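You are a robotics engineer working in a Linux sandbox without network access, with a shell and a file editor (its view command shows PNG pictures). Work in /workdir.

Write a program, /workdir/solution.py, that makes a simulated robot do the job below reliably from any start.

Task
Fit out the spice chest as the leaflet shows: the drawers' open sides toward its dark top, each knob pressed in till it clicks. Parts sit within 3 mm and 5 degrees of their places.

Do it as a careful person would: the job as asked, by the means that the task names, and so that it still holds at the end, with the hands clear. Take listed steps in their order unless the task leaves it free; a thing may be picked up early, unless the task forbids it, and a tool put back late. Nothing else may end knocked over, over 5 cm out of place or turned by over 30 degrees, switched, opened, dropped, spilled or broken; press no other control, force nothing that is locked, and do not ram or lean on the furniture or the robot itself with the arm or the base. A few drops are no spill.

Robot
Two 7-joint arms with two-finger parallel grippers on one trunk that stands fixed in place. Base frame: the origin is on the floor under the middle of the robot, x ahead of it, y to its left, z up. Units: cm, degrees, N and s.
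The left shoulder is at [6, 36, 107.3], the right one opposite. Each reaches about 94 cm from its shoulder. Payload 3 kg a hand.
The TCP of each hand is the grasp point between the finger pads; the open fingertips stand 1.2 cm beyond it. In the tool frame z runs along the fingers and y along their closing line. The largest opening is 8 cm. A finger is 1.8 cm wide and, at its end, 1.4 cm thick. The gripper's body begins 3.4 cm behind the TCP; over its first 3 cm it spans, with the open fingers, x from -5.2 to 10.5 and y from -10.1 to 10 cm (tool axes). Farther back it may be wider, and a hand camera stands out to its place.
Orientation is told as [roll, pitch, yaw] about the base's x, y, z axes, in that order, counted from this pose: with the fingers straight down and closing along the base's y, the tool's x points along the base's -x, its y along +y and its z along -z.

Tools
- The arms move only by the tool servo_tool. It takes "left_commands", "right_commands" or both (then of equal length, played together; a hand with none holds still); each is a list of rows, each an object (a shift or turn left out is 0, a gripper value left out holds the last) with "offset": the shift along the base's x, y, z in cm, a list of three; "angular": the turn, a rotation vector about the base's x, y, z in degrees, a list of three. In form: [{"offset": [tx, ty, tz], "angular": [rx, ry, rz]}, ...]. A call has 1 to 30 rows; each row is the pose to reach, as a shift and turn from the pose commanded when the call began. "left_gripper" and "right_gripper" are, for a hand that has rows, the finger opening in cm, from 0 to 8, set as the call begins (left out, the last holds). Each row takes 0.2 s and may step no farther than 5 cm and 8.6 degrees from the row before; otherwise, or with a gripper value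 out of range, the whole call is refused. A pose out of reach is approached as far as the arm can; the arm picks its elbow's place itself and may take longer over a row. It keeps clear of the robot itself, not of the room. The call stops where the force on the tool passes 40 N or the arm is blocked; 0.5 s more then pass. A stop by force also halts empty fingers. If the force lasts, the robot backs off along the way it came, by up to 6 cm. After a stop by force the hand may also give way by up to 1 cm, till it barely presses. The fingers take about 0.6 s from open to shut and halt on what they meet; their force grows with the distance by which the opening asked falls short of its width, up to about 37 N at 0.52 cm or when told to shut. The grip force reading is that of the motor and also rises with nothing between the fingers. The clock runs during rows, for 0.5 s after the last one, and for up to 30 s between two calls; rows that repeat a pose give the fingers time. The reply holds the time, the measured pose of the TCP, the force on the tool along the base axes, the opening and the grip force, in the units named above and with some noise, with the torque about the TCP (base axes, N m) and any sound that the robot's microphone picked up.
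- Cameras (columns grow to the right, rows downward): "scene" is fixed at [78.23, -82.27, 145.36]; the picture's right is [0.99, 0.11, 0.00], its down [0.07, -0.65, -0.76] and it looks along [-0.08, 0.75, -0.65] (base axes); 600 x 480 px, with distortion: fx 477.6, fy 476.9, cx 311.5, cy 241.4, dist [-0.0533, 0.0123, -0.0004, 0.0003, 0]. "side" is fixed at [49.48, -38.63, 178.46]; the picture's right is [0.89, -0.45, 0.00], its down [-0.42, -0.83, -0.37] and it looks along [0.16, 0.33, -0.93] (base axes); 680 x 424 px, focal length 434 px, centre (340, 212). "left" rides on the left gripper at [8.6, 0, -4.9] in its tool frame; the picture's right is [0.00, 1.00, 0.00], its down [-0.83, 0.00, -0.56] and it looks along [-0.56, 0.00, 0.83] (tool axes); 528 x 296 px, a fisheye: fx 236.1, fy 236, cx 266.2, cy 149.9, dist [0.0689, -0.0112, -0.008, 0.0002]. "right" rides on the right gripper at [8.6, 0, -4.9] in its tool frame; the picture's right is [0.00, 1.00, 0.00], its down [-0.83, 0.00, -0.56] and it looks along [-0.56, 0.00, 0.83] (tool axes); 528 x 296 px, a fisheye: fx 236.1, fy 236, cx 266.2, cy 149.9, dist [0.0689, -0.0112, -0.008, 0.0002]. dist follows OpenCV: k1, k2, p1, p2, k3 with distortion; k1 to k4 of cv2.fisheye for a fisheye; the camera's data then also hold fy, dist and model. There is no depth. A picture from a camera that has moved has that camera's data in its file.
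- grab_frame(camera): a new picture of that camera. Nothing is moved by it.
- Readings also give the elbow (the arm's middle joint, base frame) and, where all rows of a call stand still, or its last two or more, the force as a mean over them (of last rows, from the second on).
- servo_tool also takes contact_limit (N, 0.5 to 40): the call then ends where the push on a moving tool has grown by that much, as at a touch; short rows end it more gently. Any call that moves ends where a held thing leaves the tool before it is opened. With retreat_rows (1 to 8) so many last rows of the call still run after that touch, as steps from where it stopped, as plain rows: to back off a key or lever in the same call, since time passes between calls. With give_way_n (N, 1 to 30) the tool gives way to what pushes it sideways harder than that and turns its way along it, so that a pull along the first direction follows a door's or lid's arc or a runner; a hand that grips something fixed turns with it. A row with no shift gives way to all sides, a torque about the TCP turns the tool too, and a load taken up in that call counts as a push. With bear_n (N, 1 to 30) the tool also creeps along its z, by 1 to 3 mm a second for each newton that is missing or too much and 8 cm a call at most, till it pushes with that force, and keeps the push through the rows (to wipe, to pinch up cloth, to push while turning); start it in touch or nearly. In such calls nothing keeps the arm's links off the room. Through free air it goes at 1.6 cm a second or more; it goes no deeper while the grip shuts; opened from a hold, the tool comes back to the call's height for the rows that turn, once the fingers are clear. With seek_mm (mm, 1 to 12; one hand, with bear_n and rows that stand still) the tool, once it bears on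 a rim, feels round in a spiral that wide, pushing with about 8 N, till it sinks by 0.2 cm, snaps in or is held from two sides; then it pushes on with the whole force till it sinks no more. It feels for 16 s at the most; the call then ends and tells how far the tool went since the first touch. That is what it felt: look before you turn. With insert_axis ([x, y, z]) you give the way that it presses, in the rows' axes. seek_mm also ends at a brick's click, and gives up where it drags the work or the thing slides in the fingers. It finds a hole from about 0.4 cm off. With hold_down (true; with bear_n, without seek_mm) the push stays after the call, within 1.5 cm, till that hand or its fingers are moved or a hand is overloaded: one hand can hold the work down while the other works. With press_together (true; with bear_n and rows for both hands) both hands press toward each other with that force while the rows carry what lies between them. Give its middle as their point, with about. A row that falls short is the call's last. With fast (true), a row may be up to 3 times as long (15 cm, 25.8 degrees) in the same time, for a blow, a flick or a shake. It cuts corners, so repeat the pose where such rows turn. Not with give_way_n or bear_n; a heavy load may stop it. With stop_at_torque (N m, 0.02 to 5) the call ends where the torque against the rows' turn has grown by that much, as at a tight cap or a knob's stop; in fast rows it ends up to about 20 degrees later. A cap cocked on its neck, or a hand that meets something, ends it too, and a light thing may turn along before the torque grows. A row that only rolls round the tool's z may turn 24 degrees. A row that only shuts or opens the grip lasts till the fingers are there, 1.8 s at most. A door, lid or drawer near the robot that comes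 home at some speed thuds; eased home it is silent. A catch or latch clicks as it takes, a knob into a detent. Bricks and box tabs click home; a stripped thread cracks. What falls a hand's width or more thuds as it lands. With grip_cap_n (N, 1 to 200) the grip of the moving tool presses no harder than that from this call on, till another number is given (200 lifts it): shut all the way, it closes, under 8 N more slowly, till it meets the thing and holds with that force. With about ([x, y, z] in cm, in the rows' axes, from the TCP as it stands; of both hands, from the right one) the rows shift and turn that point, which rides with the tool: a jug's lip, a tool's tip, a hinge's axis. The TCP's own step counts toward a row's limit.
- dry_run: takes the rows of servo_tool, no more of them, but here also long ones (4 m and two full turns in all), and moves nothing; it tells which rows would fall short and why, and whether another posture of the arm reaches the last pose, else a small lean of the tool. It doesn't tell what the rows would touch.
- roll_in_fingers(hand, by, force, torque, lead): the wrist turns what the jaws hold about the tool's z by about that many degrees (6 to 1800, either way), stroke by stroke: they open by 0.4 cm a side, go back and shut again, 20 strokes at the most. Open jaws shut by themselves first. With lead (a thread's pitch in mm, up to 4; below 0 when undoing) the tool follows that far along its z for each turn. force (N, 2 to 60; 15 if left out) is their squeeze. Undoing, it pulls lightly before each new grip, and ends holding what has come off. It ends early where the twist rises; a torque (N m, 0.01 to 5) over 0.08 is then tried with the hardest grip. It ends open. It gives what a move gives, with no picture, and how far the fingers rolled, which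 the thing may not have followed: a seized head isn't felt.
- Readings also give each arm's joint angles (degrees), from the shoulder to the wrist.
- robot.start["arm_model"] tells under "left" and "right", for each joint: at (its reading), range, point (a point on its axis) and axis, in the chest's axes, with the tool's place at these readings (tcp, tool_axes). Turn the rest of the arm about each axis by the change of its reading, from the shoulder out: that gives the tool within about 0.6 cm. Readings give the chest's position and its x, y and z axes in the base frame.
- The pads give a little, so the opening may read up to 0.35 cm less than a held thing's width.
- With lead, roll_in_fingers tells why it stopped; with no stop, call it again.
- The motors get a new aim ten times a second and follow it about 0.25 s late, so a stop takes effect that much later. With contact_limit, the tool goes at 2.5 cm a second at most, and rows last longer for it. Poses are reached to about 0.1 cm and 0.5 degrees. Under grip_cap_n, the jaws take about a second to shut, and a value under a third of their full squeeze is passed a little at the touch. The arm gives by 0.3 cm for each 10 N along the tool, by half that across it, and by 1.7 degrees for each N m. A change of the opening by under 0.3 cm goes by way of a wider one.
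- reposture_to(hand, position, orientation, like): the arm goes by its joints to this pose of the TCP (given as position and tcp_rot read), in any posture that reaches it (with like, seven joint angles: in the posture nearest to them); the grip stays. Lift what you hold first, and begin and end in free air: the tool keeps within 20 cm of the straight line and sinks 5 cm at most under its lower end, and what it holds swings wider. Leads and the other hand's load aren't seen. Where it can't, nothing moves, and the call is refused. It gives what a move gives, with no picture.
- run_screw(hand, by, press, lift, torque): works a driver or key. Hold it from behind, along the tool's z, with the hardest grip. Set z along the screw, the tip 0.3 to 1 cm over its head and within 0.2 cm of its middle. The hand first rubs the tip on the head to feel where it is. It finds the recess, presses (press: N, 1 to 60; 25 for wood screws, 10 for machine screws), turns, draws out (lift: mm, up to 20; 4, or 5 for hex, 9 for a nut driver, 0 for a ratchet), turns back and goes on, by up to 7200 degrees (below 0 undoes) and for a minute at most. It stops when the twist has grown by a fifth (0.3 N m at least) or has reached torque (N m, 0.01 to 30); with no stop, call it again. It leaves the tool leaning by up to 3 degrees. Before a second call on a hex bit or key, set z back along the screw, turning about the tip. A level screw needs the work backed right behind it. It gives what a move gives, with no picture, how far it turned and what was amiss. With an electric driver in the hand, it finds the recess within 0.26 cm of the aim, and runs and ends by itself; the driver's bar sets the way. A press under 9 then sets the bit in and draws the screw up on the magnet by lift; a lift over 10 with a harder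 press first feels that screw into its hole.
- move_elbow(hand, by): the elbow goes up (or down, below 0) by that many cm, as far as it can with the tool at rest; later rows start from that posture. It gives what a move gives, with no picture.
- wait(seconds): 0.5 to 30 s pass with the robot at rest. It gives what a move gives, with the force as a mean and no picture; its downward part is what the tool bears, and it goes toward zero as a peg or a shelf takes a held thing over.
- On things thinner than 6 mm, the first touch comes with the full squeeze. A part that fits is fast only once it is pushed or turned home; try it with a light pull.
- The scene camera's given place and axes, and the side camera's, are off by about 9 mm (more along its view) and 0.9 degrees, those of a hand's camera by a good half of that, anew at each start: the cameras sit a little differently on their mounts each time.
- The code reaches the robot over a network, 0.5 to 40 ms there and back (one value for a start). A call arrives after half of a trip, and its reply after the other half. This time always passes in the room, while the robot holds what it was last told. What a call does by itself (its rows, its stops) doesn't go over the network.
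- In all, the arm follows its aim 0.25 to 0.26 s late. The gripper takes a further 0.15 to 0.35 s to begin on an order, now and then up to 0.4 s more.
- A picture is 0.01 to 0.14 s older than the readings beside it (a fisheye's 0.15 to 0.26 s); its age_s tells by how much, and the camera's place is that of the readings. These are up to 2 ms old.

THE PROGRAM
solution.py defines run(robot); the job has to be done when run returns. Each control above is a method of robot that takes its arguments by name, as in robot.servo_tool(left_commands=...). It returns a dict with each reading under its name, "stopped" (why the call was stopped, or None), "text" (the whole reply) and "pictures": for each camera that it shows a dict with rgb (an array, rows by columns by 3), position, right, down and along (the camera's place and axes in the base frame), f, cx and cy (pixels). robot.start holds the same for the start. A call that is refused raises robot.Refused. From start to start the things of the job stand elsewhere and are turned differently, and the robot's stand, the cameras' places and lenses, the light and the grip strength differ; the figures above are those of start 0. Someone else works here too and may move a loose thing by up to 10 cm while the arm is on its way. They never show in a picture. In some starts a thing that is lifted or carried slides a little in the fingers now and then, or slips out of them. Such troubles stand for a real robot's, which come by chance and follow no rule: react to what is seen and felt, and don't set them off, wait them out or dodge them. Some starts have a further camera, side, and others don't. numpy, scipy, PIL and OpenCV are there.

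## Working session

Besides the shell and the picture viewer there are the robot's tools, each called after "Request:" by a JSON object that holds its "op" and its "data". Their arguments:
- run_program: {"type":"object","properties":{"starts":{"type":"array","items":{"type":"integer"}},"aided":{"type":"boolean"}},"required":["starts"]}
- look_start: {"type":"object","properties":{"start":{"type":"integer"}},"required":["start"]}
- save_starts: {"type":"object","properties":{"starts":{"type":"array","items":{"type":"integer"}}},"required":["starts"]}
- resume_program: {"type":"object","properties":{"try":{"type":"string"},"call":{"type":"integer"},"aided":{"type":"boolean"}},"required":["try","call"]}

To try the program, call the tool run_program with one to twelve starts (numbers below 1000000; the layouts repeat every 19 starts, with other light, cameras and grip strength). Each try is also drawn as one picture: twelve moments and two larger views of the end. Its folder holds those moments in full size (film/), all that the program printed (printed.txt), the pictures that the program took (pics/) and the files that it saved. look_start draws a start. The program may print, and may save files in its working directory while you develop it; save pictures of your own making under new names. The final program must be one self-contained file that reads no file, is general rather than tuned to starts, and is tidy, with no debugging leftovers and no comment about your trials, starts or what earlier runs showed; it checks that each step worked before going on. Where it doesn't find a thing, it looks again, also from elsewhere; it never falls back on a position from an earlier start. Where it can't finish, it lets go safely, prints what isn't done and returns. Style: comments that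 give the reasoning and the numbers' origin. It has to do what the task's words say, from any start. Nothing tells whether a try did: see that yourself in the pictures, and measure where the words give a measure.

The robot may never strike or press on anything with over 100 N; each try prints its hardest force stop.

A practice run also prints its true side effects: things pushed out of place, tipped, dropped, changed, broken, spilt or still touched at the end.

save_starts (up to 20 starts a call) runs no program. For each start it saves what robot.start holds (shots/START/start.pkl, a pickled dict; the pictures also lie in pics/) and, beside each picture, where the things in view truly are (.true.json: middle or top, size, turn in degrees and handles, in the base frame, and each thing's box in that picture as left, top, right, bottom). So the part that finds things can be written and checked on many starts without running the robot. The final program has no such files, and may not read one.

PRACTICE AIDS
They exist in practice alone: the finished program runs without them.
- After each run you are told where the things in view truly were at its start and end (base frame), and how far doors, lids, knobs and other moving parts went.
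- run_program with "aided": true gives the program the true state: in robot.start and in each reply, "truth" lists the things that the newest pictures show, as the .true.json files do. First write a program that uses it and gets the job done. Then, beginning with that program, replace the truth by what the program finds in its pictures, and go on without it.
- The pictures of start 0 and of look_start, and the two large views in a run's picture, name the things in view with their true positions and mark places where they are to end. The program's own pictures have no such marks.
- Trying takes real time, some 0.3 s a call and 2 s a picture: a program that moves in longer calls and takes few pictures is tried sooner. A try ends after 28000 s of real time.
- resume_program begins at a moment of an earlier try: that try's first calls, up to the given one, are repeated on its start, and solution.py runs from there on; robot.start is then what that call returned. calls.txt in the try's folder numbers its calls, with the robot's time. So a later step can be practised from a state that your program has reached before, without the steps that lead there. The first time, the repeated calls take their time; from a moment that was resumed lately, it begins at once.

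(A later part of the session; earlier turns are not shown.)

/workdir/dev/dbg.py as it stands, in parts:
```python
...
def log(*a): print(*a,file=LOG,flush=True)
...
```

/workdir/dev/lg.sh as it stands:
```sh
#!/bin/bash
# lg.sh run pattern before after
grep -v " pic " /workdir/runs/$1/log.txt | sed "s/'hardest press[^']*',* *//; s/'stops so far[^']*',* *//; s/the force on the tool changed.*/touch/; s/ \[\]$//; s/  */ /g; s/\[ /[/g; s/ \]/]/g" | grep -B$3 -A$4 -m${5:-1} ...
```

Request:
{"op": "run_program", "data": {"starts": [57,58,59,60,61,62,63,64,65,67]}}

```text
start 57: the program ran to its end; ended at 1044 s after 629 calls; force stops 0; side effects: none; picture: runs/017_start57/film.png
truly, at the start (base frame, cm): spice chest case middle [80.1, -10.1, 78.1], turned 95.0 degrees; one-groove shelf middle [82.4, 23.2, 78.2], turned -90.0 degrees; two-groove shelf middle [76.4, 23.1, 78.2], turned -90.0 degrees; divider middle [70.4, 26.4, 78.2], turned -90.0 degrees; divider middle [70.4, 19.8, 78.2], turned -90.0 degrees; wide drawer middle [59.5, -34.0, 77.5], turned 73.0 degrees; small drawer middle [61.0, -18.3, 77.5], turned 1.0 degrees; small drawer middle [82.4, -45.1, 77.5], turned -171.0 degrees; small drawer middle [59.9, -1.0, 77.5], turned 84.0 degrees; small drawer middle [77.2, -29.3, 77.5], turned 60.0 degrees; drawer knob middle [77.7, 6.0, 75.5], turned -40.0 degrees; drawer knob middle [85.4, 34.2, 75.5], turned -104.0 degrees; drawer knob middle [57.3, 21.3, 75.5], turned -143.0 degrees; drawer knob middle [70.8, 5.1, 75.5], turned 107.0 degrees; drawer knob middle [85.6, 11.9, 75.5], turned 97.0 degrees; knob rack middle [63.0, 20.5, 74.9], turned -90.0 degrees
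truly, at the end (base frame, cm): spice chest case middle [68.1, -10.1, 78.1], turned 95.0 degrees; one-groove shelf middle [70.8, -9.9, 78.1], turned 95.0 degrees; two-groove shelf middle [65.4, -10.4, 78.1], turned -85.0 degrees; divider middle [62.7, -10.6, 78.1], turned 5.0 degrees; divider middle [68.1, -10.1, 78.1], turned 5.0 degrees; wide drawer middle [73.4, -9.7, 78.1], turned 95.0 degrees; small drawer middle [62.4, -6.7, 78.1], turned 95.0 degrees; small drawer middle [63.1, -14.5, 78.1], turned 95.0 degrees; small drawer middle [68.5, -14.1, 78.1], turned 95.0 degrees; small drawer middle [67.7, -6.2, 78.1], turned 95.0 degrees; drawer knob middle [62.4, -6.7, 82.2], turned 77.0 degrees; drawer knob middle [63.1, -14.5, 82.2], turned -101.0 degrees; drawer knob middle [67.7, -6.2, 82.2], turned -135.0 degrees; drawer knob middle [70.8, 5.1, 75.5], turned 107.0 degrees; drawer knob middle [85.6, 11.9, 75.5], turned 97.0 degrees; knob rack middle [63.0, 20.5, 74.9], turned -90.0 degrees
Trouble: the knob is not where it was.
Trouble: the knob is not where it was.
Trouble: the knob is not where it was.
Trouble: the knob is not where it was.
Trouble: the knob is not where it was.
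Trouble: the knob is not where it was.
Trouble: the knob is not where it was.
Trouble: the knob is not where it was.
Not fitted: knob, knob.

start 58: the program ran to its end; ended at 928 s after 614 calls; force stops 0; side effects: none; picture: runs/017_start58/film.png
truly, at the start (base frame, cm): spice chest case middle [76.7, -1.4, 78.1], turned 140.0 degrees; one-groove shelf middle [85.0, 22.2, 78.2], turned -90.0 degrees; two-groove shelf middle [79.0, 22.1, 78.2], turned -90.0 degrees; divider middle [73.0, 25.4, 78.2], turned -90.0 degrees; divider middle [73.0, 18.8, 78.2], turned -90.0 degrees; wide drawer middle [65.4, -34.5, 77.5], turned 91.0 degrees; small drawer middle [61.1, -20.7, 77.5], turned 171.0 degrees; small drawer middle [77.2, -21.1, 77.5], turned 107.0 degrees; small drawer middle [79.7, -34.2, 77.5], turned 46.0 degrees; small drawer middle [90.2, -26.5, 77.5], turned -59.0 degrees; drawer knob middle [57.9, 23.9, 75.5], turned 172.0 degrees; drawer knob middle [67.6, 15.6, 75.5], turned 72.0 degrees; drawer knob middle [64.6, 41.5, 75.5], turned -45.0 degrees; drawer knob middle [67.6, 26.1, 75.5], turned 6.0 degrees; drawer knob middle [72.9, 35.3, 75.5], turned 134.0 degrees; knob rack middle [63.0, 25.5, 74.9], turned -90.0 degrees
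truly, at the end (base frame, cm): spice chest case middle [71.9, -1.3, 78.1], turned 141.0 degrees; one-groove shelf middle [73.7, 0.7, 78.1], turned 141.0 degrees; two-groove shelf middle [70.2, -3.4, 78.1], turned -39.0 degrees; divider middle [71.9, -1.4, 78.1], turned -130.0 degrees; divider middle [68.5, -5.5, 78.1], turned -129.0 degrees; wide drawer middle [75.3, 2.9, 78.1], turned 141.0 degrees; small drawer middle [69.0, 1.1, 78.1], turned 141.0 degrees; small drawer middle [65.5, -3.0, 78.1], turned 141.0 degrees; small drawer middle [75.0, -3.8, 78.1], turned 141.0 degrees; small drawer middle [71.5, -8.0, 78.1], turned 141.0 degrees; drawer knob middle [75.3, 2.9, 82.2], turned 169.0 degrees; drawer knob middle [75.0, -3.8, 82.2], turned 10.0 degrees; drawer knob middle [65.5, -3.0, 82.2], turned -73.0 degrees; drawer knob middle [71.5, -8.0, 82.2], turned -91.0 degrees; drawer knob middle [69.0, 1.1, 82.2], turned 70.0 degrees; knob rack middle [63.0, 25.5, 74.9], turned -90.0 degrees
Trouble: the small drawer does not go in.
Trouble: the knob is not where it was.
The chest is fitted out.

start 59: the program ran to its end; ended at 835 s after 548 calls; force stops 0; side effects: none; picture: runs/017_start59/film.png
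truly, at the start (base frame, cm): spice chest case middle [75.0, -0.5, 78.1], turned 90.0 degrees; one-groove shelf middle [89.1, 23.9, 78.2], turned -94.0 degrees; two-groove shelf middle [83.1, 24.3, 78.2], turned -94.0 degrees; divider middle [77.3, 28.0, 78.2], turned -94.0 degrees; divider middle [76.9, 21.4, 78.2], turned -94.0 degrees; wide drawer middle [58.0, -14.5, 77.5], turned 86.0 degrees; small drawer middle [72.0, -42.2, 77.5], turned 115.0 degrees; small drawer middle [71.9, -26.4, 77.5], turned -42.0 degrees; small drawer middle [81.2, -16.3, 77.5], turned 133.0 degrees; small drawer middle [83.4, -26.7, 77.5], turned 164.0 degrees; drawer knob middle [76.2, 13.0, 75.5], turned -113.0 degrees; drawer knob middle [55.3, 30.3, 75.5], turned 52.0 degrees; drawer knob middle [82.4, 36.1, 75.5], turned -82.0 degrees; drawer knob middle [74.4, 35.2, 75.5], turned 144.0 degrees; drawer knob middle [68.5, 42.3, 75.5], turned 58.0 degrees; knob rack middle [63.0, 25.5, 74.9], turned -90.0 degrees
truly, at the end (base frame, cm): spice chest case middle [71.2, -0.5, 78.1], turned 90.0 degrees; one-groove shelf middle [73.9, -0.5, 78.1], turned 90.0 degrees; two-groove shelf middle [68.5, -0.5, 78.1], turned -90.0 degrees; divider middle [65.8, -0.4, 78.1], turned 180.0 degrees; divider middle [71.2, -0.5, 78.1], turned 0.0 degrees; wide drawer middle [76.6, -0.4, 78.1], turned 90.0 degrees; small drawer middle [65.8, -4.4, 78.1], turned 90.0 degrees; small drawer middle [65.9, 3.4, 78.1], turned 90.0 degrees; small drawer middle [71.3, 3.4, 78.1], turned 90.0 degrees; small drawer middle [71.2, -4.5, 78.1], turned 90.0 degrees; drawer knob middle [76.6, -0.4, 82.2], turned -125.0 degrees; drawer knob middle [65.8, -4.4, 82.2], turned 154.0 degrees; drawer knob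 middle [71.2, -4.5, 82.2], turned -161.0 degrees; drawer knob middle [71.3, 3.4, 82.2], turned 77.0 degrees; drawer knob middle [65.9, 3.4, 82.2], turned -18.0 degrees; knob rack middle [63.0, 25.5, 74.9], turned -90.0 degrees
Trouble: the fingers did not get the wide drawer.
The chest is fitted out.

start 60: the program ran to its end; ended at 812 s after 504 calls; force stops 0; side effects: none; picture: runs/017_start60/film.png
truly, at the start (base frame, cm): spice chest case middle [82.9, 9.8, 78.1], turned 87.0 degrees; one-groove shelf middle [89.6, 33.8, 78.2], turned -94.0 degrees; two-groove shelf middle [83.6, 34.3, 78.2], turned -94.0 degrees; divider middle [77.9, 38.0, 78.2], turned -94.0 degrees; divider middle [77.4, 31.4, 78.2], turned -94.0 degrees; wide drawer middle [67.1, -25.2, 77.5], turned -84.0 degrees; small drawer middle [89.7, -30.2, 77.5], turned -47.0 degrees; small drawer middle [77.9, -24.6, 77.5], turned -163.0 degrees; small drawer middle [88.1, -12.8, 77.5], turned 157.0 degrees; small drawer middle [74.6, -12.6, 77.5], turned -13.0 degrees; drawer knob middle [69.4, 14.8, 75.5], turned 106.0 degrees; drawer knob middle [83.4, 46.4, 75.5], turned 171.0 degrees; drawer knob middle [78.4, 45.7, 75.5], turned -82.0 degrees; drawer knob middle [64.5, 12.3, 75.5], turned -151.0 degrees; drawer knob middle [64.0, 18.0, 75.5], turned 42.0 degrees
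truly, at the end (base frame, cm): spice chest case middle [72.3, -7.0, 78.1], turned 88.0 degrees; one-groove shelf middle [79.1, 13.6, 74.4], turned 176.0 degrees; two-groove shelf middle [79.9, 35.4, 78.2], turned -94.0 degrees; divider middle [74.2, 38.8, 78.2], turned -95.0 degrees; divider middle [73.8, 32.3, 78.2], turned -94.0 degrees; wide drawer middle [68.0, -28.0, 77.5], turned -90.0 degrees; small drawer middle [89.7, -30.2, 77.5], turned -47.0 degrees; small drawer middle [77.9, -24.6, 77.5], turned -163.0 degrees; small drawer middle [72.0, -48.0, 77.5], turned -45.0 degrees; small drawer middle [77.9, -38.1, 77.5], turned 45.0 degrees; drawer knob middle [66.0, -40.0, 75.5], turned 168.0 degrees; drawer knob middle [83.4, 46.4, 75.5], turned 171.0 degrees; drawer knob middle [78.4, 45.7, 75.5], turned -82.0 degrees; drawer knob middle [64.5, 12.3, 75.5], turned -151.0 degrees; drawer knob middle [64.0, 18.0, 75.5], turned 42.0 degrees; knob rack middle [68.0, 35.5, 74.9], turned -90.0 degrees
Trouble: the lower shelf slipped out of the fingers.
Trouble: the case is not where it was.
Not fitted: wide drawer, small drawer, small drawer, small drawer, small drawer, lower shelf, upper shelf, divider, divider, knob, knob, knob, knob, knob.

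start 61: the program ran to its end; ended at 791 s after 522 calls; force stops 0; side effects: none; picture: runs/017_start61/film.png
truly, at the start (base frame, cm): spice chest case middle [67.5, -6.9, 78.1], turned 93.0 degrees; one-groove shelf middle [89.4, 22.8, 78.2], turned -95.0 degrees; two-groove shelf middle [83.5, 23.3, 78.2], turned -95.0 degrees; divider middle [77.8, 27.1, 78.2], turned -95.0 degrees; divider middle [77.2, 20.6, 78.2], turned -95.0 degrees; wide drawer middle [61.6, -34.5, 77.5], turned -73.0 degrees; small drawer middle [77.4, -25.1, 77.5], turned 120.0 degrees; small drawer middle [79.2, -40.5, 77.5], turned 92.0 degrees; small drawer middle [82.7, -2.8, 77.5], turned 90.0 degrees; small drawer middle [88.4, -38.1, 77.5], turned 22.0 degrees; drawer knob middle [82.6, 39.0, 75.5], turned 5.0 degrees; drawer knob middle [56.5, 20.6, 75.5], turned -56.0 degrees; drawer knob middle [64.4, 37.3, 75.5], turned 39.0 degrees; drawer knob middle [57.5, 28.9, 75.5], turned -22.0 degrees; drawer knob middle [72.8, 9.4, 75.5], turned 115.0 degrees; knob rack middle [63.0, 20.5, 74.9], turned -90.0 degrees
truly, at the end (base frame, cm): spice chest case middle [67.5, -6.7, 78.1], turned 93.0 degrees; one-groove shelf middle [70.2, -6.6, 78.1], turned 93.0 degrees; two-groove shelf middle [64.8, -6.9, 78.1], turned -87.0 degrees; divider middle [62.1, -7.1, 78.1], turned 3.0 degrees; divider middle [67.5, -6.8, 78.1], turned 3.0 degrees; wide drawer middle [72.9, -6.5, 78.1], turned 93.0 degrees; small drawer middle [67.3, -2.9, 78.1], turned 93.0 degrees; small drawer middle [67.8, -10.7, 78.1], turned 93.0 degrees; small drawer middle [62.3, -11.0, 78.1], turned 94.0 degrees; small drawer middle [61.9, -3.2, 78.1], turned 93.0 degrees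; drawer knob middle [72.9, -6.5, 82.2], turned 33.0 degrees; drawer knob middle [61.9, -3.2, 82.2], turned -112.0 degrees; drawer knob middle [62.3, -11.0, 82.2], turned -34.0 degrees; drawer knob middle [67.8, -10.7, 82.2], turned -72.0 degrees; drawer knob middle [67.3, -2.9, 82.2], turned -149.0 degrees; knob rack middle [63.0, 20.5, 74.9], turned -90.0 degrees
The chest is fitted out.

start 62: the program ran to its end; ended at 868 s after 566 calls; force stops 0; side effects: none; picture: runs/017_start62/film.png
truly, at the start (base frame, cm): spice chest case middle [75.0, -0.5, 78.1], turned 90.0 degrees; one-groove shelf middle [86.3, 23.6, 78.2], turned -87.0 degrees; two-groove shelf middle [80.4, 23.3, 78.2], turned -87.0 degrees; divider middle [74.2, 26.3, 78.2], turned -87.0 degrees; divider middle [74.5, 19.7, 78.2], turned -87.0 degrees; wide drawer middle [73.1, -38.2, 77.5], turned 118.0 degrees; small drawer middle [64.8, -22.3, 77.5], turned 31.0 degrees; small drawer middle [75.6, -18.0, 77.5], turned 12.0 degrees; small drawer middle [89.0, -24.5, 77.5], turned 102.0 degrees; small drawer middle [85.1, -37.5, 77.5], turned -176.0 degrees; drawer knob middle [81.0, 34.9, 75.5], turned -41.0 degrees; drawer knob middle [60.6, 3.0, 75.5], turned -175.0 degrees; drawer knob middle [73.6, 32.9, 75.5], turned 151.0 degrees; drawer knob middle [66.9, 39.8, 75.5], turned 158.0 degrees; drawer knob middle [58.4, 22.3, 75.5], turned -44.0 degrees; knob rack middle [63.0, 25.5, 74.9], turned -90.0 degrees
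truly, at the end (base frame, cm): spice chest case middle [72.1, -1.4, 78.1], turned 89.0 degrees; one-groove shelf middle [74.8, -1.4, 78.1], turned 89.0 degrees; two-groove shelf middle [69.4, -1.4, 78.1], turned -91.0 degrees; divider middle [66.7, -1.3, 78.1], turned -1.0 degrees; divider middle [72.1, -1.4, 78.1], turned 179.0 degrees; wide drawer middle [77.5, -1.5, 78.1], turned 89.0 degrees; small drawer middle [72.1, -5.3, 78.1], turned 89.0 degrees; small drawer middle [72.1, 2.5, 78.1], turned 89.0 degrees; small drawer middle [66.7, -5.3, 78.1], turned 89.0 degrees; small drawer middle [66.8, 2.7, 78.1], turned 89.0 degrees; drawer knob middle [72.1, -5.3, 82.2], turned -96.0 degrees; drawer knob middle [72.1, 2.5, 82.2], turned 141.0 degrees; drawer knob middle [66.7, -5.3, 82.2], turned 91.0 degrees; drawer knob middle [66.8, 2.7, 82.2], turned 81.0 degrees; drawer knob middle [77.5, -1.5, 82.2], turned -74.0 degrees; knob rack middle [63.0, 25.5, 74.9], turned -90.0 degrees
The chest is fitted out.

start 63: the program ran to its end; ended at 1243 s after 791 calls; force stops 0; side effects: none; picture: runs/017_start63/film.png
truly, at the start (base frame, cm): spice chest case middle [77.0, 1.9, 78.1], turned 93.0 degrees; one-groove shelf middle [83.4, 28.4, 78.2], turned -91.0 degrees; two-groove shelf middle [77.4, 28.5, 78.2], turned -91.0 degrees; divider middle [71.5, 31.9, 78.2], turned -91.0 degrees; divider middle [71.3, 25.3, 78.2], turned -91.0 degrees; wide drawer middle [62.0, -21.5, 77.5], turned -124.0 degrees; small drawer middle [81.3, -13.3, 77.5], turned -156.0 degrees; small drawer middle [82.1, -43.7, 77.5], turned 143.0 degrees; small drawer middle [75.9, -27.7, 77.5], turned -146.0 degrees; small drawer middle [88.6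, -24.7, 77.5], turned -127.0 degrees; drawer knob middle [58.8, 1.8, 75.5], turned -118.0 degrees; drawer knob middle [60.1, 9.0, 75.5], turned -133.0 degrees; drawer knob middle [57.8, 23.2, 75.5], turned -29.0 degrees; drawer knob middle [60.5, 43.9, 75.5], turned 121.0 degrees; drawer knob middle [55.1, 11.9, 75.5], turned -24.0 degrees; knob rack middle [63.0, 25.5, 74.9], turned -90.0 degrees
truly, at the end (base frame, cm): spice chest case middle [69.7, 1.6, 78.1], turned 93.0 degrees; one-groove shelf middle [72.4, 1.7, 78.1], turned 93.0 degrees; two-groove shelf middle [67.0, 1.5, 78.1], turned -87.0 degrees; divider middle [64.3, 1.4, 78.1], turned -177.0 degrees; divider middle [69.7, 1.6, 78.1], turned -178.0 degrees; wide drawer middle [75.1, 1.9, 78.1], turned 93.0 degrees; small drawer middle [69.5, 5.5, 78.1], turned 93.0 degrees; small drawer middle [69.9, -2.3, 78.1], turned 93.0 degrees; small drawer middle [64.1, 5.4, 78.1], turned 93.0 degrees; small drawer middle [64.6, -2.5, 78.1], turned 93.0 degrees; drawer knob middle [69.9, -2.3, 82.2], turned -136.0 degrees; drawer knob middle [69.5, 5.5, 82.2], turned 157.0 degrees; drawer knob middle [64.6, -2.5, 82.2], turned -21.0 degrees; drawer knob middle [75.1, 1.9, 82.2], turned 94.0 degrees; drawer knob middle [64.1, 5.4, 82.2], turned 5.0 degrees; knob rack middle [63.0, 25.5, 74.9], turned -90.0 degrees
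Trouble: the divider slipped out of the fingers.
Trouble: the wide drawer slipped out of the fingers.
Trouble: the wide drawer is not felt at home.
The chest is fitted out.

start 64: the program ran to its end; ended at 1148 s after 723 calls; force stops 0; side effects: none; picture: runs/017_start64/film.png
truly, at the start (base frame, cm): spice chest case middle [73.4, 2.0, 78.1], turned -9.0 degrees; one-groove shelf middle [88.2, 32.1, 78.2], turned -67.0 degrees; two-groove shelf middle [82.7, 29.7, 78.2], turned -67.0 degrees; divider middle [75.9, 30.3, 78.2], turned -67.0 degrees; divider middle [78.5, 24.3, 78.2], turned -67.0 degrees; wide drawer middle [62.8, -36.2, 77.5], turned -143.0 degrees; small drawer middle [66.6, -16.5, 77.5], turned -79.0 degrees; small drawer middle [57.8, -18.8, 77.5], turned -108.0 degrees; small drawer middle [81.4, -27.6, 77.5], turned 88.0 degrees; small drawer middle [92.0, -40.0, 77.5], turned -83.0 degrees; drawer knob middle [69.5, 38.9, 75.5], turned -120.0 degrees; drawer knob middle [63.4, 45.6, 75.5], turned 68.0 degrees; drawer knob middle [67.4, 33.3, 75.5], turned -77.0 degrees; drawer knob middle [91.9, 17.7, 75.5], turned -16.0 degrees; drawer knob middle [54.8, 17.7, 75.5], turned -111.0 degrees; knob rack middle [63.0, 25.5, 74.9], turned -90.0 degrees
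truly, at the end (base frame, cm): spice chest case middle [70.1, -0.5, 78.1], turned -8.0 degrees; one-groove shelf middle [69.7, -3.1, 78.1], turned -9.0 degrees; two-groove shelf middle [70.5, 2.2, 78.1], turned -8.0 degrees; divider middle [70.1, -0.5, 78.1], turned -98.0 degrees; divider middle [70.9, 4.9, 78.1], turned -98.0 degrees; wide drawer middle [69.3, -5.8, 78.1], turned -8.0 degrees; small drawer middle [66.9, 5.5, 78.1], turned -8.0 degrees; small drawer middle [66.3, 0.1, 78.1], turned -8.0 degrees; small drawer middle [74.0, -1.1, 78.1], turned -8.0 degrees; small drawer middle [74.8, 4.3, 78.1], turned -8.0 degrees; drawer knob middle [66.9, 5.5, 82.2], turned -20.0 degrees; drawer knob middle [74.0, -1.1, 82.2], turned -56.0 degrees; drawer knob middle [69.3, -5.8, 82.2], turned -159.0 degrees; drawer knob middle [66.3, 0.1, 82.2], turned -161.0 degrees; drawer knob middle [74.8, 4.3, 82.2], turned -151.0 degrees; knob rack middle [63.0, 25.5, 74.9], turned -90.0 degrees
Trouble: the fingers did not get the knob.
Trouble: the knob slipped out of the fingers.
Trouble: the left hand did not arrive: stopped in row 8 (left hand): the arm was blocked (forearm on something outside); the commanded pose is now the measured one.
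Trouble: the left hand did not arrive: stopped in row 7 (left hand): the arm was blocked (forearm on something outside); the commanded pose is now the measured one.
The chest is fitted out.

start 65: the program ran to its end; ended at 1135 s after 652 calls; force stops 0; side effects: none; picture: runs/017_start65/film.png
truly, at the start (base frame, cm): spice chest case middle [72.0, -3.6, 78.1], turned 108.0 degrees; one-groove shelf middle [86.6, 20.9, 78.2], turned -94.0 degrees; two-groove shelf middle [80.7, 21.3, 78.2], turned -94.0 degrees; divider middle [74.9, 25.0, 78.2], turned -94.0 degrees; divider middle [74.4, 18.4, 78.2], turned -94.0 degrees; wide drawer middle [62.2, -33.4, 77.5], turned -114.0 degrees; small drawer middle [83.3, -23.7, 77.5], turned -93.0 degrees; small drawer middle [73.9, -43.7, 77.5], turned -136.0 degrees; small drawer middle [90.1, -29.2, 77.5], turned -93.0 degrees; small drawer middle [76.8, -33.6, 77.5], turned -149.0 degrees; drawer knob middle [57.0, 35.9, 75.5], turned -129.0 degrees; drawer knob middle [70.3, 33.5, 75.5], turned -69.0 degrees; drawer knob middle [54.7, 8.2, 75.5], turned -63.0 degrees; drawer knob middle [89.6, 6.2, 75.5], turned 88.0 degrees; drawer knob middle [65.7, 23.8, 74.8], turned 83.0 degrees; knob rack middle [60.6, 21.9, 74.9], turned -95.0 degrees
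truly, at the end (base frame, cm): spice chest case middle [68.9, -9.5, 78.1], turned 107.0 degrees; one-groove shelf middle [71.5, -8.8, 78.1], turned 107.0 degrees; two-groove shelf middle [66.3, -10.3, 78.1], turned -73.0 degrees; divider middle [63.7, -11.2, 78.1], turned 17.0 degrees; divider middle [68.9, -9.5, 78.1], turned 17.0 degrees; wide drawer middle [74.1, -8.0, 78.1], turned 107.0 degrees; small drawer middle [64.9, -14.9, 78.1], turned 107.0 degrees; small drawer middle [67.7, -5.8, 78.1], turned 107.0 degrees; small drawer middle [62.6, -7.4, 78.1], turned 107.0 degrees; small drawer middle [70.0, -13.2, 78.1], turned 107.0 degrees; drawer knob middle [64.9, -14.9, 82.2], turned 178.0 degrees; drawer knob middle [67.7, -5.8, 82.2], turned -102.0 degrees; drawer knob middle [70.0, -13.2, 82.2], turned 63.0 degrees; drawer knob middle [91.7, 7.3, 74.8], turned 104.0 degrees; drawer knob middle [62.6, -7.4, 82.2], turned 121.0 degrees; knob rack middle [60.6, 21.9, 74.9], turned -95.0 degrees
Trouble: the fingers did not get the small drawer.
Trouble: the knob slipped out of the fingers.
Trouble: no grip gets the knob to its place.
Trouble: no grip gets the knob to its place.
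Trouble: no grip gets the knob to its place.
Trouble: no grip gets the knob to its place.
Trouble: no grip gets the knob to its place.
Trouble: no grip gets the knob to its place.
Trouble: no grip gets the knob to its place.
Not fitted: knob.

start 67: the program ran to its end; ended at 880 s after 567 calls; force stops 0; side effects: none; picture: runs/017_start67/film.png
truly, at the start (base frame, cm): spice chest case middle [73.6, 2.3, 78.1], turned 7.0 degrees; one-groove shelf middle [86.1, 36.5, 78.2], turned -80.0 degrees; two-groove shelf middle [80.2, 35.5, 78.2], turned -80.0 degrees; divider middle [73.7, 37.7, 78.2], turned -80.0 degrees; divider middle [74.8, 31.2, 78.2], turned -80.0 degrees; wide drawer middle [57.6, -14.7, 77.5], turned -90.0 degrees; small drawer middle [79.9, -30.0, 77.5], turned -154.0 degrees; small drawer middle [68.7, -16.2, 77.5], turned 107.0 degrees; small drawer middle [66.4, -31.2, 77.5], turned 144.0 degrees; small drawer middle [93.5, -21.1, 77.5], turned 136.0 degrees; drawer knob middle [57.6, 40.7, 75.5], turned -111.0 degrees; drawer knob middle [90.2, 16.3, 75.5], turned 0.0 degrees; drawer knob middle [67.9, 20.2, 75.5], turned 151.0 degrees; drawer knob middle [78.5, 48.5, 75.5], turned 128.0 degrees; drawer knob middle [72.9, 47.6, 75.5], turned 12.0 degrees; knob rack middle [63.0, 35.5, 74.9], turned -90.0 degrees
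truly, at the end (base frame, cm): spice chest case middle [69.5, 0.4, 78.1], turned 7.0 degrees; one-groove shelf middle [69.9, -2.3, 78.1], turned 7.0 degrees; two-groove shelf middle [69.2, 3.0, 78.1], turned -173.0 degrees; divider middle [68.9, 5.7, 78.1], turned -83.0 degrees; divider middle [69.5, 0.4, 78.1], turned -83.0 degrees; wide drawer middle [70.3, -5.0, 78.1], turned 7.0 degrees; small drawer middle [65.0, 5.3, 78.1], turned 7.0 degrees; small drawer middle [73.5, 0.9, 78.1], turned 7.0 degrees; small drawer middle [65.7, -0.1, 78.1], turned 7.0 degrees; small drawer middle [72.8, 6.3, 78.1], turned 7.0 degrees; drawer knob middle [65.7, -0.1, 82.2], turned 179.0 degrees; drawer knob middle [72.8, 6.3, 82.2], turned -100.0 degrees; drawer knob middle [65.0, 5.3, 82.2], turned 164.0 degrees; drawer knob middle [73.5, 0.9, 82.2], turned 87.0 degrees; drawer knob middle [70.3, -5.0, 82.2], turned -139.0 degrees; knob rack middle [63.0, 35.5, 74.9], turned -90.0 degrees
The chest is fitted out.
```

```bash
cd /workdir; cat > dev/ev.sh <<'E'
#!/bin/bash
# ev.sh run pattern before after : events only
grep -E "^>>|MISHAP|INJECT|^<< (confirm|press|enter|lower)" /workdir/runs/$1/log.txt | sed 's/  */ /g; s/\[ /[/g; s/ \]/]/g' | grep -v "^<< ${SKIP:-confirm}" | grep -B$3 -A$4 -m${5:-1} -E -- "$2" | cut -c1-${W:-150}
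E
chmod +x dev/ev.sh; dev/lg.sh 017_start57 "MISHAP" 12 30
```

```text
#490 776.8 l n1 {'gripper': 3.3} [63.14 -14.55 83.48] [0.2 -6. -25.] F [-0.7 -0.3 -0.9] o 3.28 
#491 778.2 l n4 [63.06 -14.58 86.03] [0.2 -6.1 -25.] F [0.4 -1.5 -0.1] o 3.28 
#492 779.5 l n1 {'gripper': 0.0} [63.06 -14.58 86.03] [0.2 -6.1 -25.] F [0.2 0.5 0.1] o 0.0 
#493 780.2 l n1 [62.89 -14.51 87.5] [0.2 -6. -25.1] F [-0.7 -0.2 -0.1] o 0.0 
#494 782.2 l n7 {'t_limit': 6} [62.98 -14.52 85.37] [0.1 -6. -25.] F [-0.2 -0.1 -0.2] o 0.0 
#495 784.6 l n11 {'t_limit': 8} [63.03 -14.55 84.99] [0.2 -6. -25.] F [-1. 0.3 0.6] o 0.0 ["stopped in row 9 (left hand): touch
#496 785.5 l n1 [62.95 -14.44 88.95] [0.2 -6.1 -25.] F [-0.6 0.3 0.1] o 0.0 
<< press left knob@[63. -14.6 82.2] = 
>> advance knob
>> grasp left knob@[70.8 5. 75.5] cost 0.7 w 1.8 at [70.84 5.11 76.75] [-7. -0. -89.]
#497 789.0 l n11 {'gripper': 3.3} [70.86 5.11 83.68] [0.2 -7.5 -89.3] F [-0.4 0.3 0.1] o 3.3 
<< confirm knob@[70.9 4.9 75.5] = 0.39 moved [0.01 -0.16] 0.1
!! MISHAP grasp the knob is not where it was [70.85 4.89 75.5]
>> review [70.85 4.89 75.5]
#500 792.3 l n7 {'gripper': 8.0} [67.23 11.18 99.34] [0.1 3.9 -59.8] F [-0.2 -0.3 -0.6] o 8.0 
#503 797.0 l n15 {'gripper': 8.0} [65.29 0.21 99.37] [0.2 4.1 39.9] F [0.3 -0.2 -0.5] o 8.0 
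<< confirm case@[68. -10.2 78.1] = 0.92 moved [-0.1 -0.02] 0.2
<< confirm rack@[63. 20.4 75.] = 0.97 moved [-0.03 -0.04] 0.1
<< confirm rest@[76.3 23. 75.2] = 0.81 moved [-0.05 -0.06] 0.0
<< confirm knob@[85.5 11.8 75.5] = 0.84 moved [-0.01 -0.01] -0.1
#506 800.9 l n7 {'gripper': 8.0} [63.59 4.88 99.32] [-0.3 3.8 -0.3] F [-0.5 -0.4 -0.4] o 8.0 
#509 805.9 l n17 {'gripper': 8.0} [74.47 11.18 99.32] [-0.1 3.9 -120.1] F [-1.1 0.1 -0.1] o 8.0 
#512 811.0 l n17 [56.03 37.94 102.92] [0. 0.2 0.1] F [-0.9 0.1 0.] o 8.0 
#513 813.3 r n8 {'gripper': 8.0} [74.49 -1.31 99.52] [0.2 4.1 119.6] F [0.4 0.4 0.] o 8.02 
<< confirm case@[68. -10.2 78.1] = 0.93 moved [0.02 -0.] 0.1
<< confirm rack@[63. 20.4 75.] = 0.97 moved [0.02 0.02] -0.1
<< confirm rest@[76.3 23. 75.2] = 0.78 moved [-0. 0.01] -0.0
<< confirm knob@[85.5 11.8 75.5] = 0.92 moved [-0. -0.] 0.2
STOCK c(68.0,-10.2,95) r(63.0,20.4,90) r(76.3,23.0,90) k(85.5,11.8,-12) k(70.8,5.0,-2)
>> advance knob
>> grasp left knob@[70.8 5. 75.5] cost 0.7 w 1.8 at [70.83 5.06 76.75] [-7. 0. -92.]
#516 823.0 r n17 [53.97 -50.04 103.02] [0. -0.1 -0.4] F [0.1 0.5 -0.2] o 8.02 
#517 827.1 l n14 {'gripper': 3.3} [70.74 5.02 83.79] [0.2 -7.4 -92.] F [0.4 -0.9 0.2] o 3.3 
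<< confirm knob@[70.8 4.8 75.5] = 0.40 moved [0.02 -0.2] -0.1
!! MISHAP grasp the knob is not where it was [70.85 4.81 75.5]
>> review [70.85 4.81 75.5]
#520 831.4 l n9 {'gripper': 8.0} [65.25 9.39 99.36] [0.1 4.2 -40.2] F [0.6 -0.5 -0.7] o 7.98 
#523 836.1 l n15 {'gripper': 8.0} [67.33 -1.45 99.36] [0.2 3.8 60.3] F [1.1 0.3 0.3] o 7.98 
<< confirm case@[68. -10.2 78.1] = 0.93 moved [-0.01 0.] -0.1
<< confirm rack@[63. 20.4 75.] = 0.94 moved [0.03 -0.01] -0.2
<< confirm rest@[76.3 23. 75.2] = 0.76 moved [0.03 0.03] -0.1
<< confirm knob@[85.5 11.8 75.5] = 0.84 moved [0.01 0.] 0.0
#526 840.0 l n7 {'gripper': 8.0} [64.06 2.35 99.36] [-0.3 4.1 19.7] F [-0.4 -0.3 -0.5] o 7.98 
```

```bash
cd /workdir && cat src/40_find.py; cat dev/rp.py dev/t21.py dev/lib.py
```

```text
# ---------------------------------------------------------------------------------------------
# Finding things
# ---------------------------------------------------------------------------------------------
BENCH = np.array([[52.0, -58.0], [100.0, 58.0]])  # the part of the bench within the arms' reach
CELL = 0.2  # of the level slices; about two pixels of a camera 25 cm away


def woodiness(tint):
    """The bench is blue; red over blue is at least 0.5 higher on every wood of the kit."""
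    return ramp(tint[..., 0] - tint[..., 2], 0.12, 0.35)


def redness(tint):
    """Red over green is about 0.48 on the drawer fronts and 0.26 on the pale wood."""
    return woodiness(tint) * ramp(tint[..., 0] - tint[..., 1], 0.3, 0.42)


def darkness(tint):
    """The knobs and the case's top are the only wood that is darker than the bench."""
    return woodiness(tint) * ramp(-tint.mean(axis=-1), -0.15, 0.15)


def learn_bench(views):
    """Most of the bench is bare, so its colour is that of the bluer half of what is seen on it."""
    grid = np.array([[x, y, TABLE] for x in range(56, 94) for y in range(-54, 54)], float)
    for camera in {view.camera for view in views}:
        colours = []
        for view in views:
            if view.camera is camera:
                pixels = view.pixels(grid)
                colours.append(np.log(view.colours(pixels[None])[0] + 4)[view.covers(grid, pixels)])
        colours = np.vstack(colours)
        warmth = colours[:, 0] - colours[:, 2]
        camera.bench = np.median(colours[warmth < np.median(warmth)], axis=0)


class Slice:
    """The views laid over each other in a level plane.  Only what lies in that plane agrees."""

    def __init__(self, views, region, height):
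        self.low, self.height = region[0], height
        axes = [np.arange(low, high, CELL) for low, high in region.T]
        self.grid = np.dstack(np.meshgrid(*axes, [height], indexing='ij')).astype(np.float32)
        shape = self.grid.shape[:2]
        total, self.wood, self.dark = np.full(shape, 0.05), np.zeros(shape), np.zeros(shape)
        self.edges = np.zeros(shape, np.complex64)  # strength, and twice the direction of the normal
        for view in views:
            start, end = (np.clip((view.eye[:2] + side * 36 - self.low) // CELL, 0, shape).astype(int) for side in (-1, 1))
            if (end - start).min() < 3:
                continue
            window = np.s_[start[0]:end[0], start[1]:end[1]]
            points = self.grid[window]
            pixels = view.pixels(points)
            weight = view.covers(points.reshape(-1, 3), pixels.reshape(-1, 2)).reshape(points.shape[:2])
            weight = weight / (1 + (np.linalg.norm(points - view.eye, axis=2) / 32) ** 6)
            tint = view.tints(pixels)
            shade = tint.mean(axis=2, keepdims=True)
            channels = np.dstack([shade, 1.5 * (tint - shade)])
            slope = cv2.Sobel(channels, -1, 0, 1, scale=0.25) + 1j * cv2.Sobel(channels, -1, 1, 0, scale=0.25)
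            doubled = (slope ** 2).sum(axis=2)
            size = np.abs(doubled) + 1e-9
            self.edges[window] += weight * ramp(np.sqrt(size), 0.05, 0.25) * doubled / size
            self.wood[window] += weight * woodiness(tint)
            self.dark[window] += weight * darkness(tint)
            total[window] += weight
        self.edges, self.wood, self.dark = self.edges / total, self.wood / total, self.dark / total
        self.seen = total

    def inside(self, things, margin):
        """The cells over or within those of the things that reach up to this plane."""
        mask = np.zeros(self.wood.shape, np.uint8)
        for thing in things:
            if thing.corners[:, 2].max() > self.height - 0.5:
                cells = np.rint((thing.corners[:, :2] - self.low) / CELL).astype(np.int32)
                cv2.fillConvexPoly(mask, cv2.convexHull(cells[:, ::-1].copy()), 1)
        size = 2 * int(margin / CELL) + 1
        return cv2.dilate(mask, np.ones((size, size), np.uint8)) > 0

    def rectangles(self, half, known, count, stride=1, edge_weight=1.0):
        """The best places for a wooden rectangle with these half sides, as level poses."""
        taken = self.inside(known, 0.3)
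        pad = int((np.hypot(*half) + 1.5) / CELL)
        edges, wood = np.pad(self.edges * ~taken, pad), np.pad(self.wood, pad)
        free = (self.wood > 0.75) & ~taken & (self.seen > 0.3)
        cells = np.argwhere(free[::stride, ::stride]) * stride
        if not len(cells):
            return []
        index = (cells + pad) @ [wood.shape[1], 1]
        along = np.linspace(-0.85, 0.85, 8)
        normals = np.repeat([[1, 0], [-1, 0], [0, 1], [0, -1]], len(along), axis=0)
        outline = (normals + np.abs(normals[:, ::-1]) * np.tile(along, 4)[:, None]) * half
        share = np.sqrt(np.abs(normals[:, ::-1]) @ half)  # long sides count for more, but not for all
        share /= share.sum()
        step = min(7.5, np.degrees(1.5 * stride * CELL / max(half)))
        best, best_yaw = np.full(len(cells), -1.0), np.zeros(len(cells))
        for yaw in np.arange(0, 180, step):
            turn = level_pose(0, 0, 0, yaw)[:2, :2]

            def sample(field, points):
                return field.ravel()[index[:, None] + np.rint(points @ turn.T / CELL).astype(int) @ [wood.shape[1], 1]]

            directions = (normals @ turn.T @ [1, 1j]) ** 2
            score = edge_weight * (sample(edges, outline) @ (share * directions.conj())).real
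            score += (sample(wood, outline - normals * np.minimum(half, 0.5)) - 0.6 * sample(wood, outline + 0.6 * normals)) @ share
            better = score > best
            best[better], best_yaw[better] = score[better], yaw
        found = []
        while len(found) < count and best.max() > 0:
            top = best.argmax()
            found.append(level_pose(*self.grid[tuple(cells[top])], best_yaw[top]))
            best[np.linalg.norm(cells - cells[top], axis=1) * CELL < max(2.0, min(half))] = -1
        return found


def bench_edges(views):
    """The x of the bench's front edge and the y of its left end: where bare blue ends."""
    plane = Slice(views, np.array([[44.0, -30.0], [90.0, 78.0]]), TABLE)
    bare = (plane.wood < 0.3) & (plane.seen > 0.1)
    return plane.grid[bare.mean(axis=1) > 0.15, 0, 0].min(), plane.grid[0, bare.mean(axis=0) > 0.15, 1].max()


def views_of(place, views, within=42):
    return [view for view in views if np.linalg.norm(view.eye - place) < within]


def around(place, distance):
    return np.clip([place[:2] - distance, place[:2] + distance], BENCH[0] - 2, BENCH[1] + 2)


def paint(thing, views, scene):
    """The share of the thing's faces that have the right colour in the views."""
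    good = count = 0
    for view in views:
        points, darker = thing.shape.faces(to_local(thing.pose, view.eye))
        points = to_world(thing.pose, points)
        pixels = view.pixels(points)
        shows = view.covers(points, pixels)
        shows[shows] = ~view.hidden(points[shows], [other for other in scene if other is not thing])
        if shows.any():
            tint = view.tints(pixels[None, shows])[0]
            if thing.kind == 'knob':
                match = darkness(tint)
            elif 'drawer' in thing.kind:  # inside a drawer the pale wood looks reddish too
                match = np.where(darker[shows], redness(tint), woodiness(tint) - 0.5 * redness(tint))
            else:
                match = woodiness(tint)
            good, count = good + match.sum(), count + shows.sum()
    return good / max(count, 1)


def rating(thing, views, scene):
    """How well the views bear out a thing, from 0 to 1.  Few points prove little."""
    share, count = support(thing, views, scene)
    return share * count / (count + 8) * paint(thing, views, scene)


# Ratings under which a thing is not believed.  The pale boards' edges show poorly against each other.
BELIEVED = {'case': 0.45, 'lower shelf': 0.4, 'upper shelf': 0.4, 'divider': 0.38, 'small drawer': 0.5,
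            'wide drawer': 0.5, 'knob': 0.5, 'rest': 0.45, 'rack': 0.55}
CERTAIN = 0.8  # no need to look further


def set_mount(views, mount):
    for view in views:
        view.camera.mount[:], view.shake[:] = mount, 0
        view.update()


def calibrate(frame, views, mount):
    """First correction of a camera's mount, which may be off by more than a wall's thickness: the case
    is lined up in each of its pictures by itself, then the mount is set so that these agree.
    Returns the support that the case then has, its pose and the mount."""
    set_mount(views, mount)
    case, traces = Thing('case', frame), []
    for view in views:
        align(sliding(case), [view], [], (1.8, 1.8, 0, 0, 0, 4), steps=8)
        fit([sliding(case)], [view], [], (2,))
        for trace in traces_of([case], [view], []):
            trace.snap(1.5)
            traces.append(trace)
        case.pose = frame
    for tolerance in (8, 4, 2):
        adjust(traces, [sliding(case)], tolerance, True)
    fit([sliding(case)], views, [], (3, 3, 2, 1.2, 1.0), calibrate=True)
    return support(case, views, [])[0], case.pose, views[0].camera.mount.copy()


def case_guesses(views, region):
    """Places where the case may be, each with its four ways round."""
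    for rim in Slice(views, region, TABLE + RIM).rectangles(np.array([9.0, 9.0]), [], 3, stride=2, edge_weight=0.3):
        yield [rim @ level_pose(0, 0, -RIM, 90 * quarter) for quarter in range(4)]


def calibrate_on_case(views):
    """The case is found first, as it is large enough to show before the cameras are corrected.  Placed
    and turned rightly, it has a support of 0.75 and more; any other way round, under 0.65.  Returns its pose."""
    for frames in list(case_guesses(views, BENCH)):
        best = []
        for camera in dict.fromkeys(view.camera for view in views):
            own = [view for view in views if view.camera is camera]
            near, trials = sorted(own, key=lambda view: np.linalg.norm(view.eye - frames[0][:3, 3]))[:4], []
            for depth in (0, 1.3, -1.3, 2.3, -2.3):  # the error along the view is the hardest to get hold of
                trials += [calibrate(frame, near, [0, 0, depth, 0, 0, 0]) for frame in frames]
                share, frame, mount = max(trials, key=lambda trial: trial[0])
                if share > 0.72:
                    break
            set_mount(own, mount)
            best.append((share, frame))
        share, frame = max(best, key=lambda trial: trial[0])
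        if share > 0.55:
            return frame
    return None


def upright_guesses(kind, views, region, known, count):
    """Poses in which a boxy thing might stand as it was laid out.  Like all guesses, each is a list of
    the ways round that fill the same space."""
    shape, ground = SHAPES[kind], TABLE + REST_FLOOR * (kind in BOARDS)
    plane = Slice(views, region, ground + shape.high[2])
    return [[shifted(top, -shape.high[2] * UP)]
            for top in plane.rectangles(shape.high[:2], [] if kind == 'rest' else known, count + 4)]


def knob_guesses(views, region, known, count, anywhere):
    """Poses in which a knob might stand or lie on the bench, or else lean any way on anything."""
    heights = np.arange(HEAD_RADIUS, 11, 0.7) if anywhere else (HEAD_RADIUS, HEAD)
    planes = [Slice(views, region, TABLE + height) for height in heights]
    blobs = np.array([(cv2.GaussianBlur(plane.dark, (0, 0), 0.4 / CELL) - 0.7 * cv2.GaussianBlur(plane.dark, (0, 0), 1.6 / CELL))
                      * (~plane.inside(known, 0.5) & (plane.seen > 0.3)) for plane in planes])
    peaks = np.argwhere((blobs == ndimage.maximum_filter(blobs, (1 + 2 * anywhere, 9, 9))) & (blobs > 0.1))
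    guesses = []
    for level, *cell in sorted(map(tuple, peaks), key=lambda peak: -blobs[peak])[:2 * count + 10]:
        tips = (0, 38, LYING, 115, 180) if anywhere else (0,) if level else (LYING, 180)
        guesses.append([level_pose(*planes[level].grid[tuple(cell)], yaw) @ pose(turn=(0, tip, 0)) @ pose((0, 0, -HEAD))
                        for tip in tips for yaw in range(0, 360 if tip % 180 else 1, 30)])
    return guesses


def rated(kind, guesses, views, known, freedom):
    """Fit the best way round of each guess.  Returns pairs of a rating and a thing."""
    results = []
    for frames in guesses:
        things = [Thing(kind, frame) for frame in frames]
        near = views_of(things[0].middle, views)
        if len(things) > 1:
            things = sorted(things, key=lambda thing: -paint(thing, near, known))[:4 if kind == 'knob' else 1]
        for thing in things:
            fit([freedom(thing, 0.7)], near, known, (2.5, 2, 1.2, 1.0))
            results.append((rating(thing, near, known), thing))
    return results


def overlaps(thing, others):
    """Whether a thing would be in the same place as another, or in the bench or the leaflet."""
    return gaps(solids_of([thing])[None], np.concatenate([solids_of(others), BENCH_TOP, LEAFLET])).min() < -0.5


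def face_sign(thing, side, view, scene):
    """Log odds, from one view, that this face of a drawer is open, or that of a shelf grooved.
    Strips across the face are compared in the middle and at the ends."""
    square = side * unit(to_local(thing.pose, view.eye) - thing.centre)[1]
    drawer, length = 'drawer' in thing.kind, thing.half[0]
    across = [0.27 - length, 1 - length, 0, length - 1, length - 0.27] if drawer else [-0.9, -0.2, 0, 0.2, 0.9]
    heights = np.arange(3, 5.3, 0.4) if drawer else np.arange(0.5, DEPTH)
    points = to_world(thing.pose, [[x, side * thing.half[1], z] for z in heights for x in across])
    pixels = view.pixels(points)
    shows = view.covers(points, pixels) & ~view.hidden(points, [other for other in scene if other is not thing])
    tint = view.tints(pixels.reshape(-1, 5, 2))[shows.reshape(-1, 5).all(axis=1)]
    if square < 0.3 or len(tint) < 3:
        return 0.0
    shade = tint.mean(axis=2)
    if drawer:
        # Inside is darker and warmer than the walls' ends: by 0.55 and more where it is seen
        # squarely, against under 0.3 on the closed face.
        look = tint[..., 0] - tint[..., 2] - 0.5 * shade
        return np.clip((np.median(look[:, 1:4]) - np.median(look[:, [0, 4]]) - 0.3) / 0.07, -3 * ramp(square, 0.35, 0.65), 3)
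    # A groove differs in brightness from its flanks by 0.2 and more, plain wood by under 0.03.
    flanks = shade[:, [0, 4]]
    stripe = np.abs(shade[:, 1:4] - flanks.mean(axis=1, keepdims=True)).max(axis=1) - np.ptp(flanks, axis=1) / 2
    return np.clip((np.median(stripe) - 0.07) / 0.025, -3, 3)


def read_faces(thing, views, scene):
    thing.signs += [sum(face_sign(thing, side, view, scene) for view in views_of(thing.middle, views))
                    for side in (-1, 1)]


exec(open('/workdir/dev/lib.py').read()); exec(open('/workdir/dev/L.py').read())
def replay(r,extra=False):
    L=load(r); P=[p for p in L if 'n' in p]
    fs=sorted((f for f in glob.glob(f'/workdir/runs/{r}/pics/*.png') if not os.path.basename(f).startswith('000')),key=lambda f:int(os.path.basename(f).split('_')[0]))
    for p,f in zip(P,fs[len(fs)-len(P):]): p['file']=f; assert p['side'] in f
    return (P,[p for p in L if 'n' not in p]) if extra else P
def view_at(p,st=None):
    st=st or p['state']; h=p['side']; o='left' if h=='right' else 'right'; R=p['read']
    c=Camera(); c.mount[:]=st['hands'][h]['mount']; c.bench=st['hands'][h]['bench']
    pic=dict(p['pic'],rgb=cv2.imread(p['file'])[...,::-1])
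    return View(pic,c,(tool_of(R,h),R[h+'_opening']),(tool_of(R,o),R[o+'_opening']))
def things_at(st):
    out=[]
    for k,T,lost,signs,place in st['things']:
        t=Thing(k,T); t.lost=lost; t.signs=signs.copy(); t.place=place; out.append(t)
    for t in out:
        if t.place is not None: t.host=out[0]
    return out
exec(open('/workdir/dev/rp.py').read())
DR=['015_start20','015_start21','015_start24','015_start30','015_start35']
def drops():
    for r in DR:
        P,D=replay(r,True)
        for k,d in enumerate(D):
            ps=P[d['first']:d['last']]
            if ps: yield f'{r[9:]}.{k}',d,ps
def crop(v,c,size=200,half=13):
    z=unit(c-v.eye); x=unit(np.cross(z,UP+[1e-3,0,0])); y=np.cross(z,x); g=np.linspace(-half,half,size)
    return v.colours(v.pixels(c+g[None,:,None]*x+g[:,None,None]*y)).astype(np.uint8)[...,::-1].copy()
if __name__=='__main__':
  ims=[]
  for name,d,ps in drops():
    t=things_at(ps[0]['state'])[d['drop']]; im=crop(view_at(ps[0]),np.r_[d['place'][:2],77]); cv2.putText(im,name+' '+t.kind[:7],(2,12),0,.45,(0,255,255),1); ims.append(im)
  sheet(ims,'a.png',8)
import os
os.environ['OMP_NUM_THREADS']='1'; os.environ['OPENBLAS_NUM_THREADS']='1'
import glob,pickle,time,sys
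for f in sorted(glob.glob('/workdir/src/*.py')): exec(compile(open(f).read(),f,'exec'))
np.set_printoptions(precision=3,suppress=True,linewidth=200)
RUNS=[f'004_start{i}' for i in (0,1,3,7,8,18)]+[f'005_start{i}' for i in (2,5,6,9,10,11,12,13,14,15,16,17)]
def tool_of(l,h):
    T=np.eye(4); T[:3,:3]=Rotation.from_euler('xyz',l[h+'_tcp_rot'],degrees=True).as_matrix()@np.diag([-1.,1,-1]); T[:3,3]=l[h+'_position']; return T
def mkview(l,r,mounts):
    h=list(r['pictures'])[0]
    o='left' if h=='right' else 'right'
    return View(r['pictures'][h],mounts[h],(tool_of(l,h),l[h+'_opening']),(tool_of(l,o),l[o+'_opening']))
KIND={'spice chest case':'case','one-groove shelf':'lower shelf','two-groove shelf':'upper shelf','divider':'divider','small drawer':'small drawer','wide drawer':'wide drawer','drawer knob':'knob','knob rack':'rack','shelf rest':'rest'}
def truth_things(lists):
    th={}
    for L in lists:
        for t in L:
            if t['name'] in KIND: th[(t['name'],tuple(t['centre']))]=t
    out=[]
    for t in th.values():
        x=Thing(KIND[t['name']],level_pose(*t['centre'][:2],t['foot_top_z'][0],t['yaw'])); x.t=t; out.append(x)
    return out
def survey(run):
    L=pickle.load(open(f'/workdir/runs/{run}/log.pkl','rb'))
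    mounts={'left':Camera(),'right':Camera()}
    E=L[1:17] if not run.startswith('002') else L
    return [mkview(l,r,mounts) for l,r in E],truth_things([r['truth'] for l,r in E]),mounts,L
def draw(v,things,scene=None,s=2):
    im=cv2.resize(v.image[...,::-1].copy(),None,fx=s,fy=s,interpolation=cv2.INTER_CUBIC)
    for tr in traces_of(things,[v],scene or things):
        tr.snap(1.2)
        for p,o,w in zip(v.pixels(to_world(tr.thing.pose,tr.points)),tr.offset,tr.weight):
            cv2.circle(im,tuple(np.round(((p+.5)*s-.5)*16).astype(int)),16,(0,255,0) if abs(o)<.9 and w>.3 else (0,0,255),-1,cv2.LINE_AA,4)
    return im
def sheet(ims,out,n=2):
    h=max(i.shape[0] for i in ims); w=max(i.shape[1] for i in ims)
    ims=[cv2.copyMakeBorder(i,0,h-i.shape[0],0,w-i.shape[1],cv2.BORDER_CONSTANT) for i in ims]
    while len(ims)%n: ims.append(ims[0]*0)
    cv2.imwrite('/workdir/tmp/'+out,np.vstack([np.hstack(ims[i:i+n]) for i in range(0,len(ims),n)]))
def calibrated(run):
    views,th,m,L=survey(run); M=pickle.load(open('/workdir/dev/mounts.pkl','rb'))[run]
    for k in m: m[k].mount[:]=M[k][0]; m[k].bench=M[k][1]
    for v in views: v.update()
    return views,th,m,L
def ortho(v,frame,half,z,res=0.04):
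    g=np.dstack(np.meshgrid(np.arange(-half[0],half[0],res),np.arange(half[1],-half[1],-res),[z]))
    return v.colours(v.pixels(to_world(frame,g))).astype(np.uint8)[...,::-1]
```

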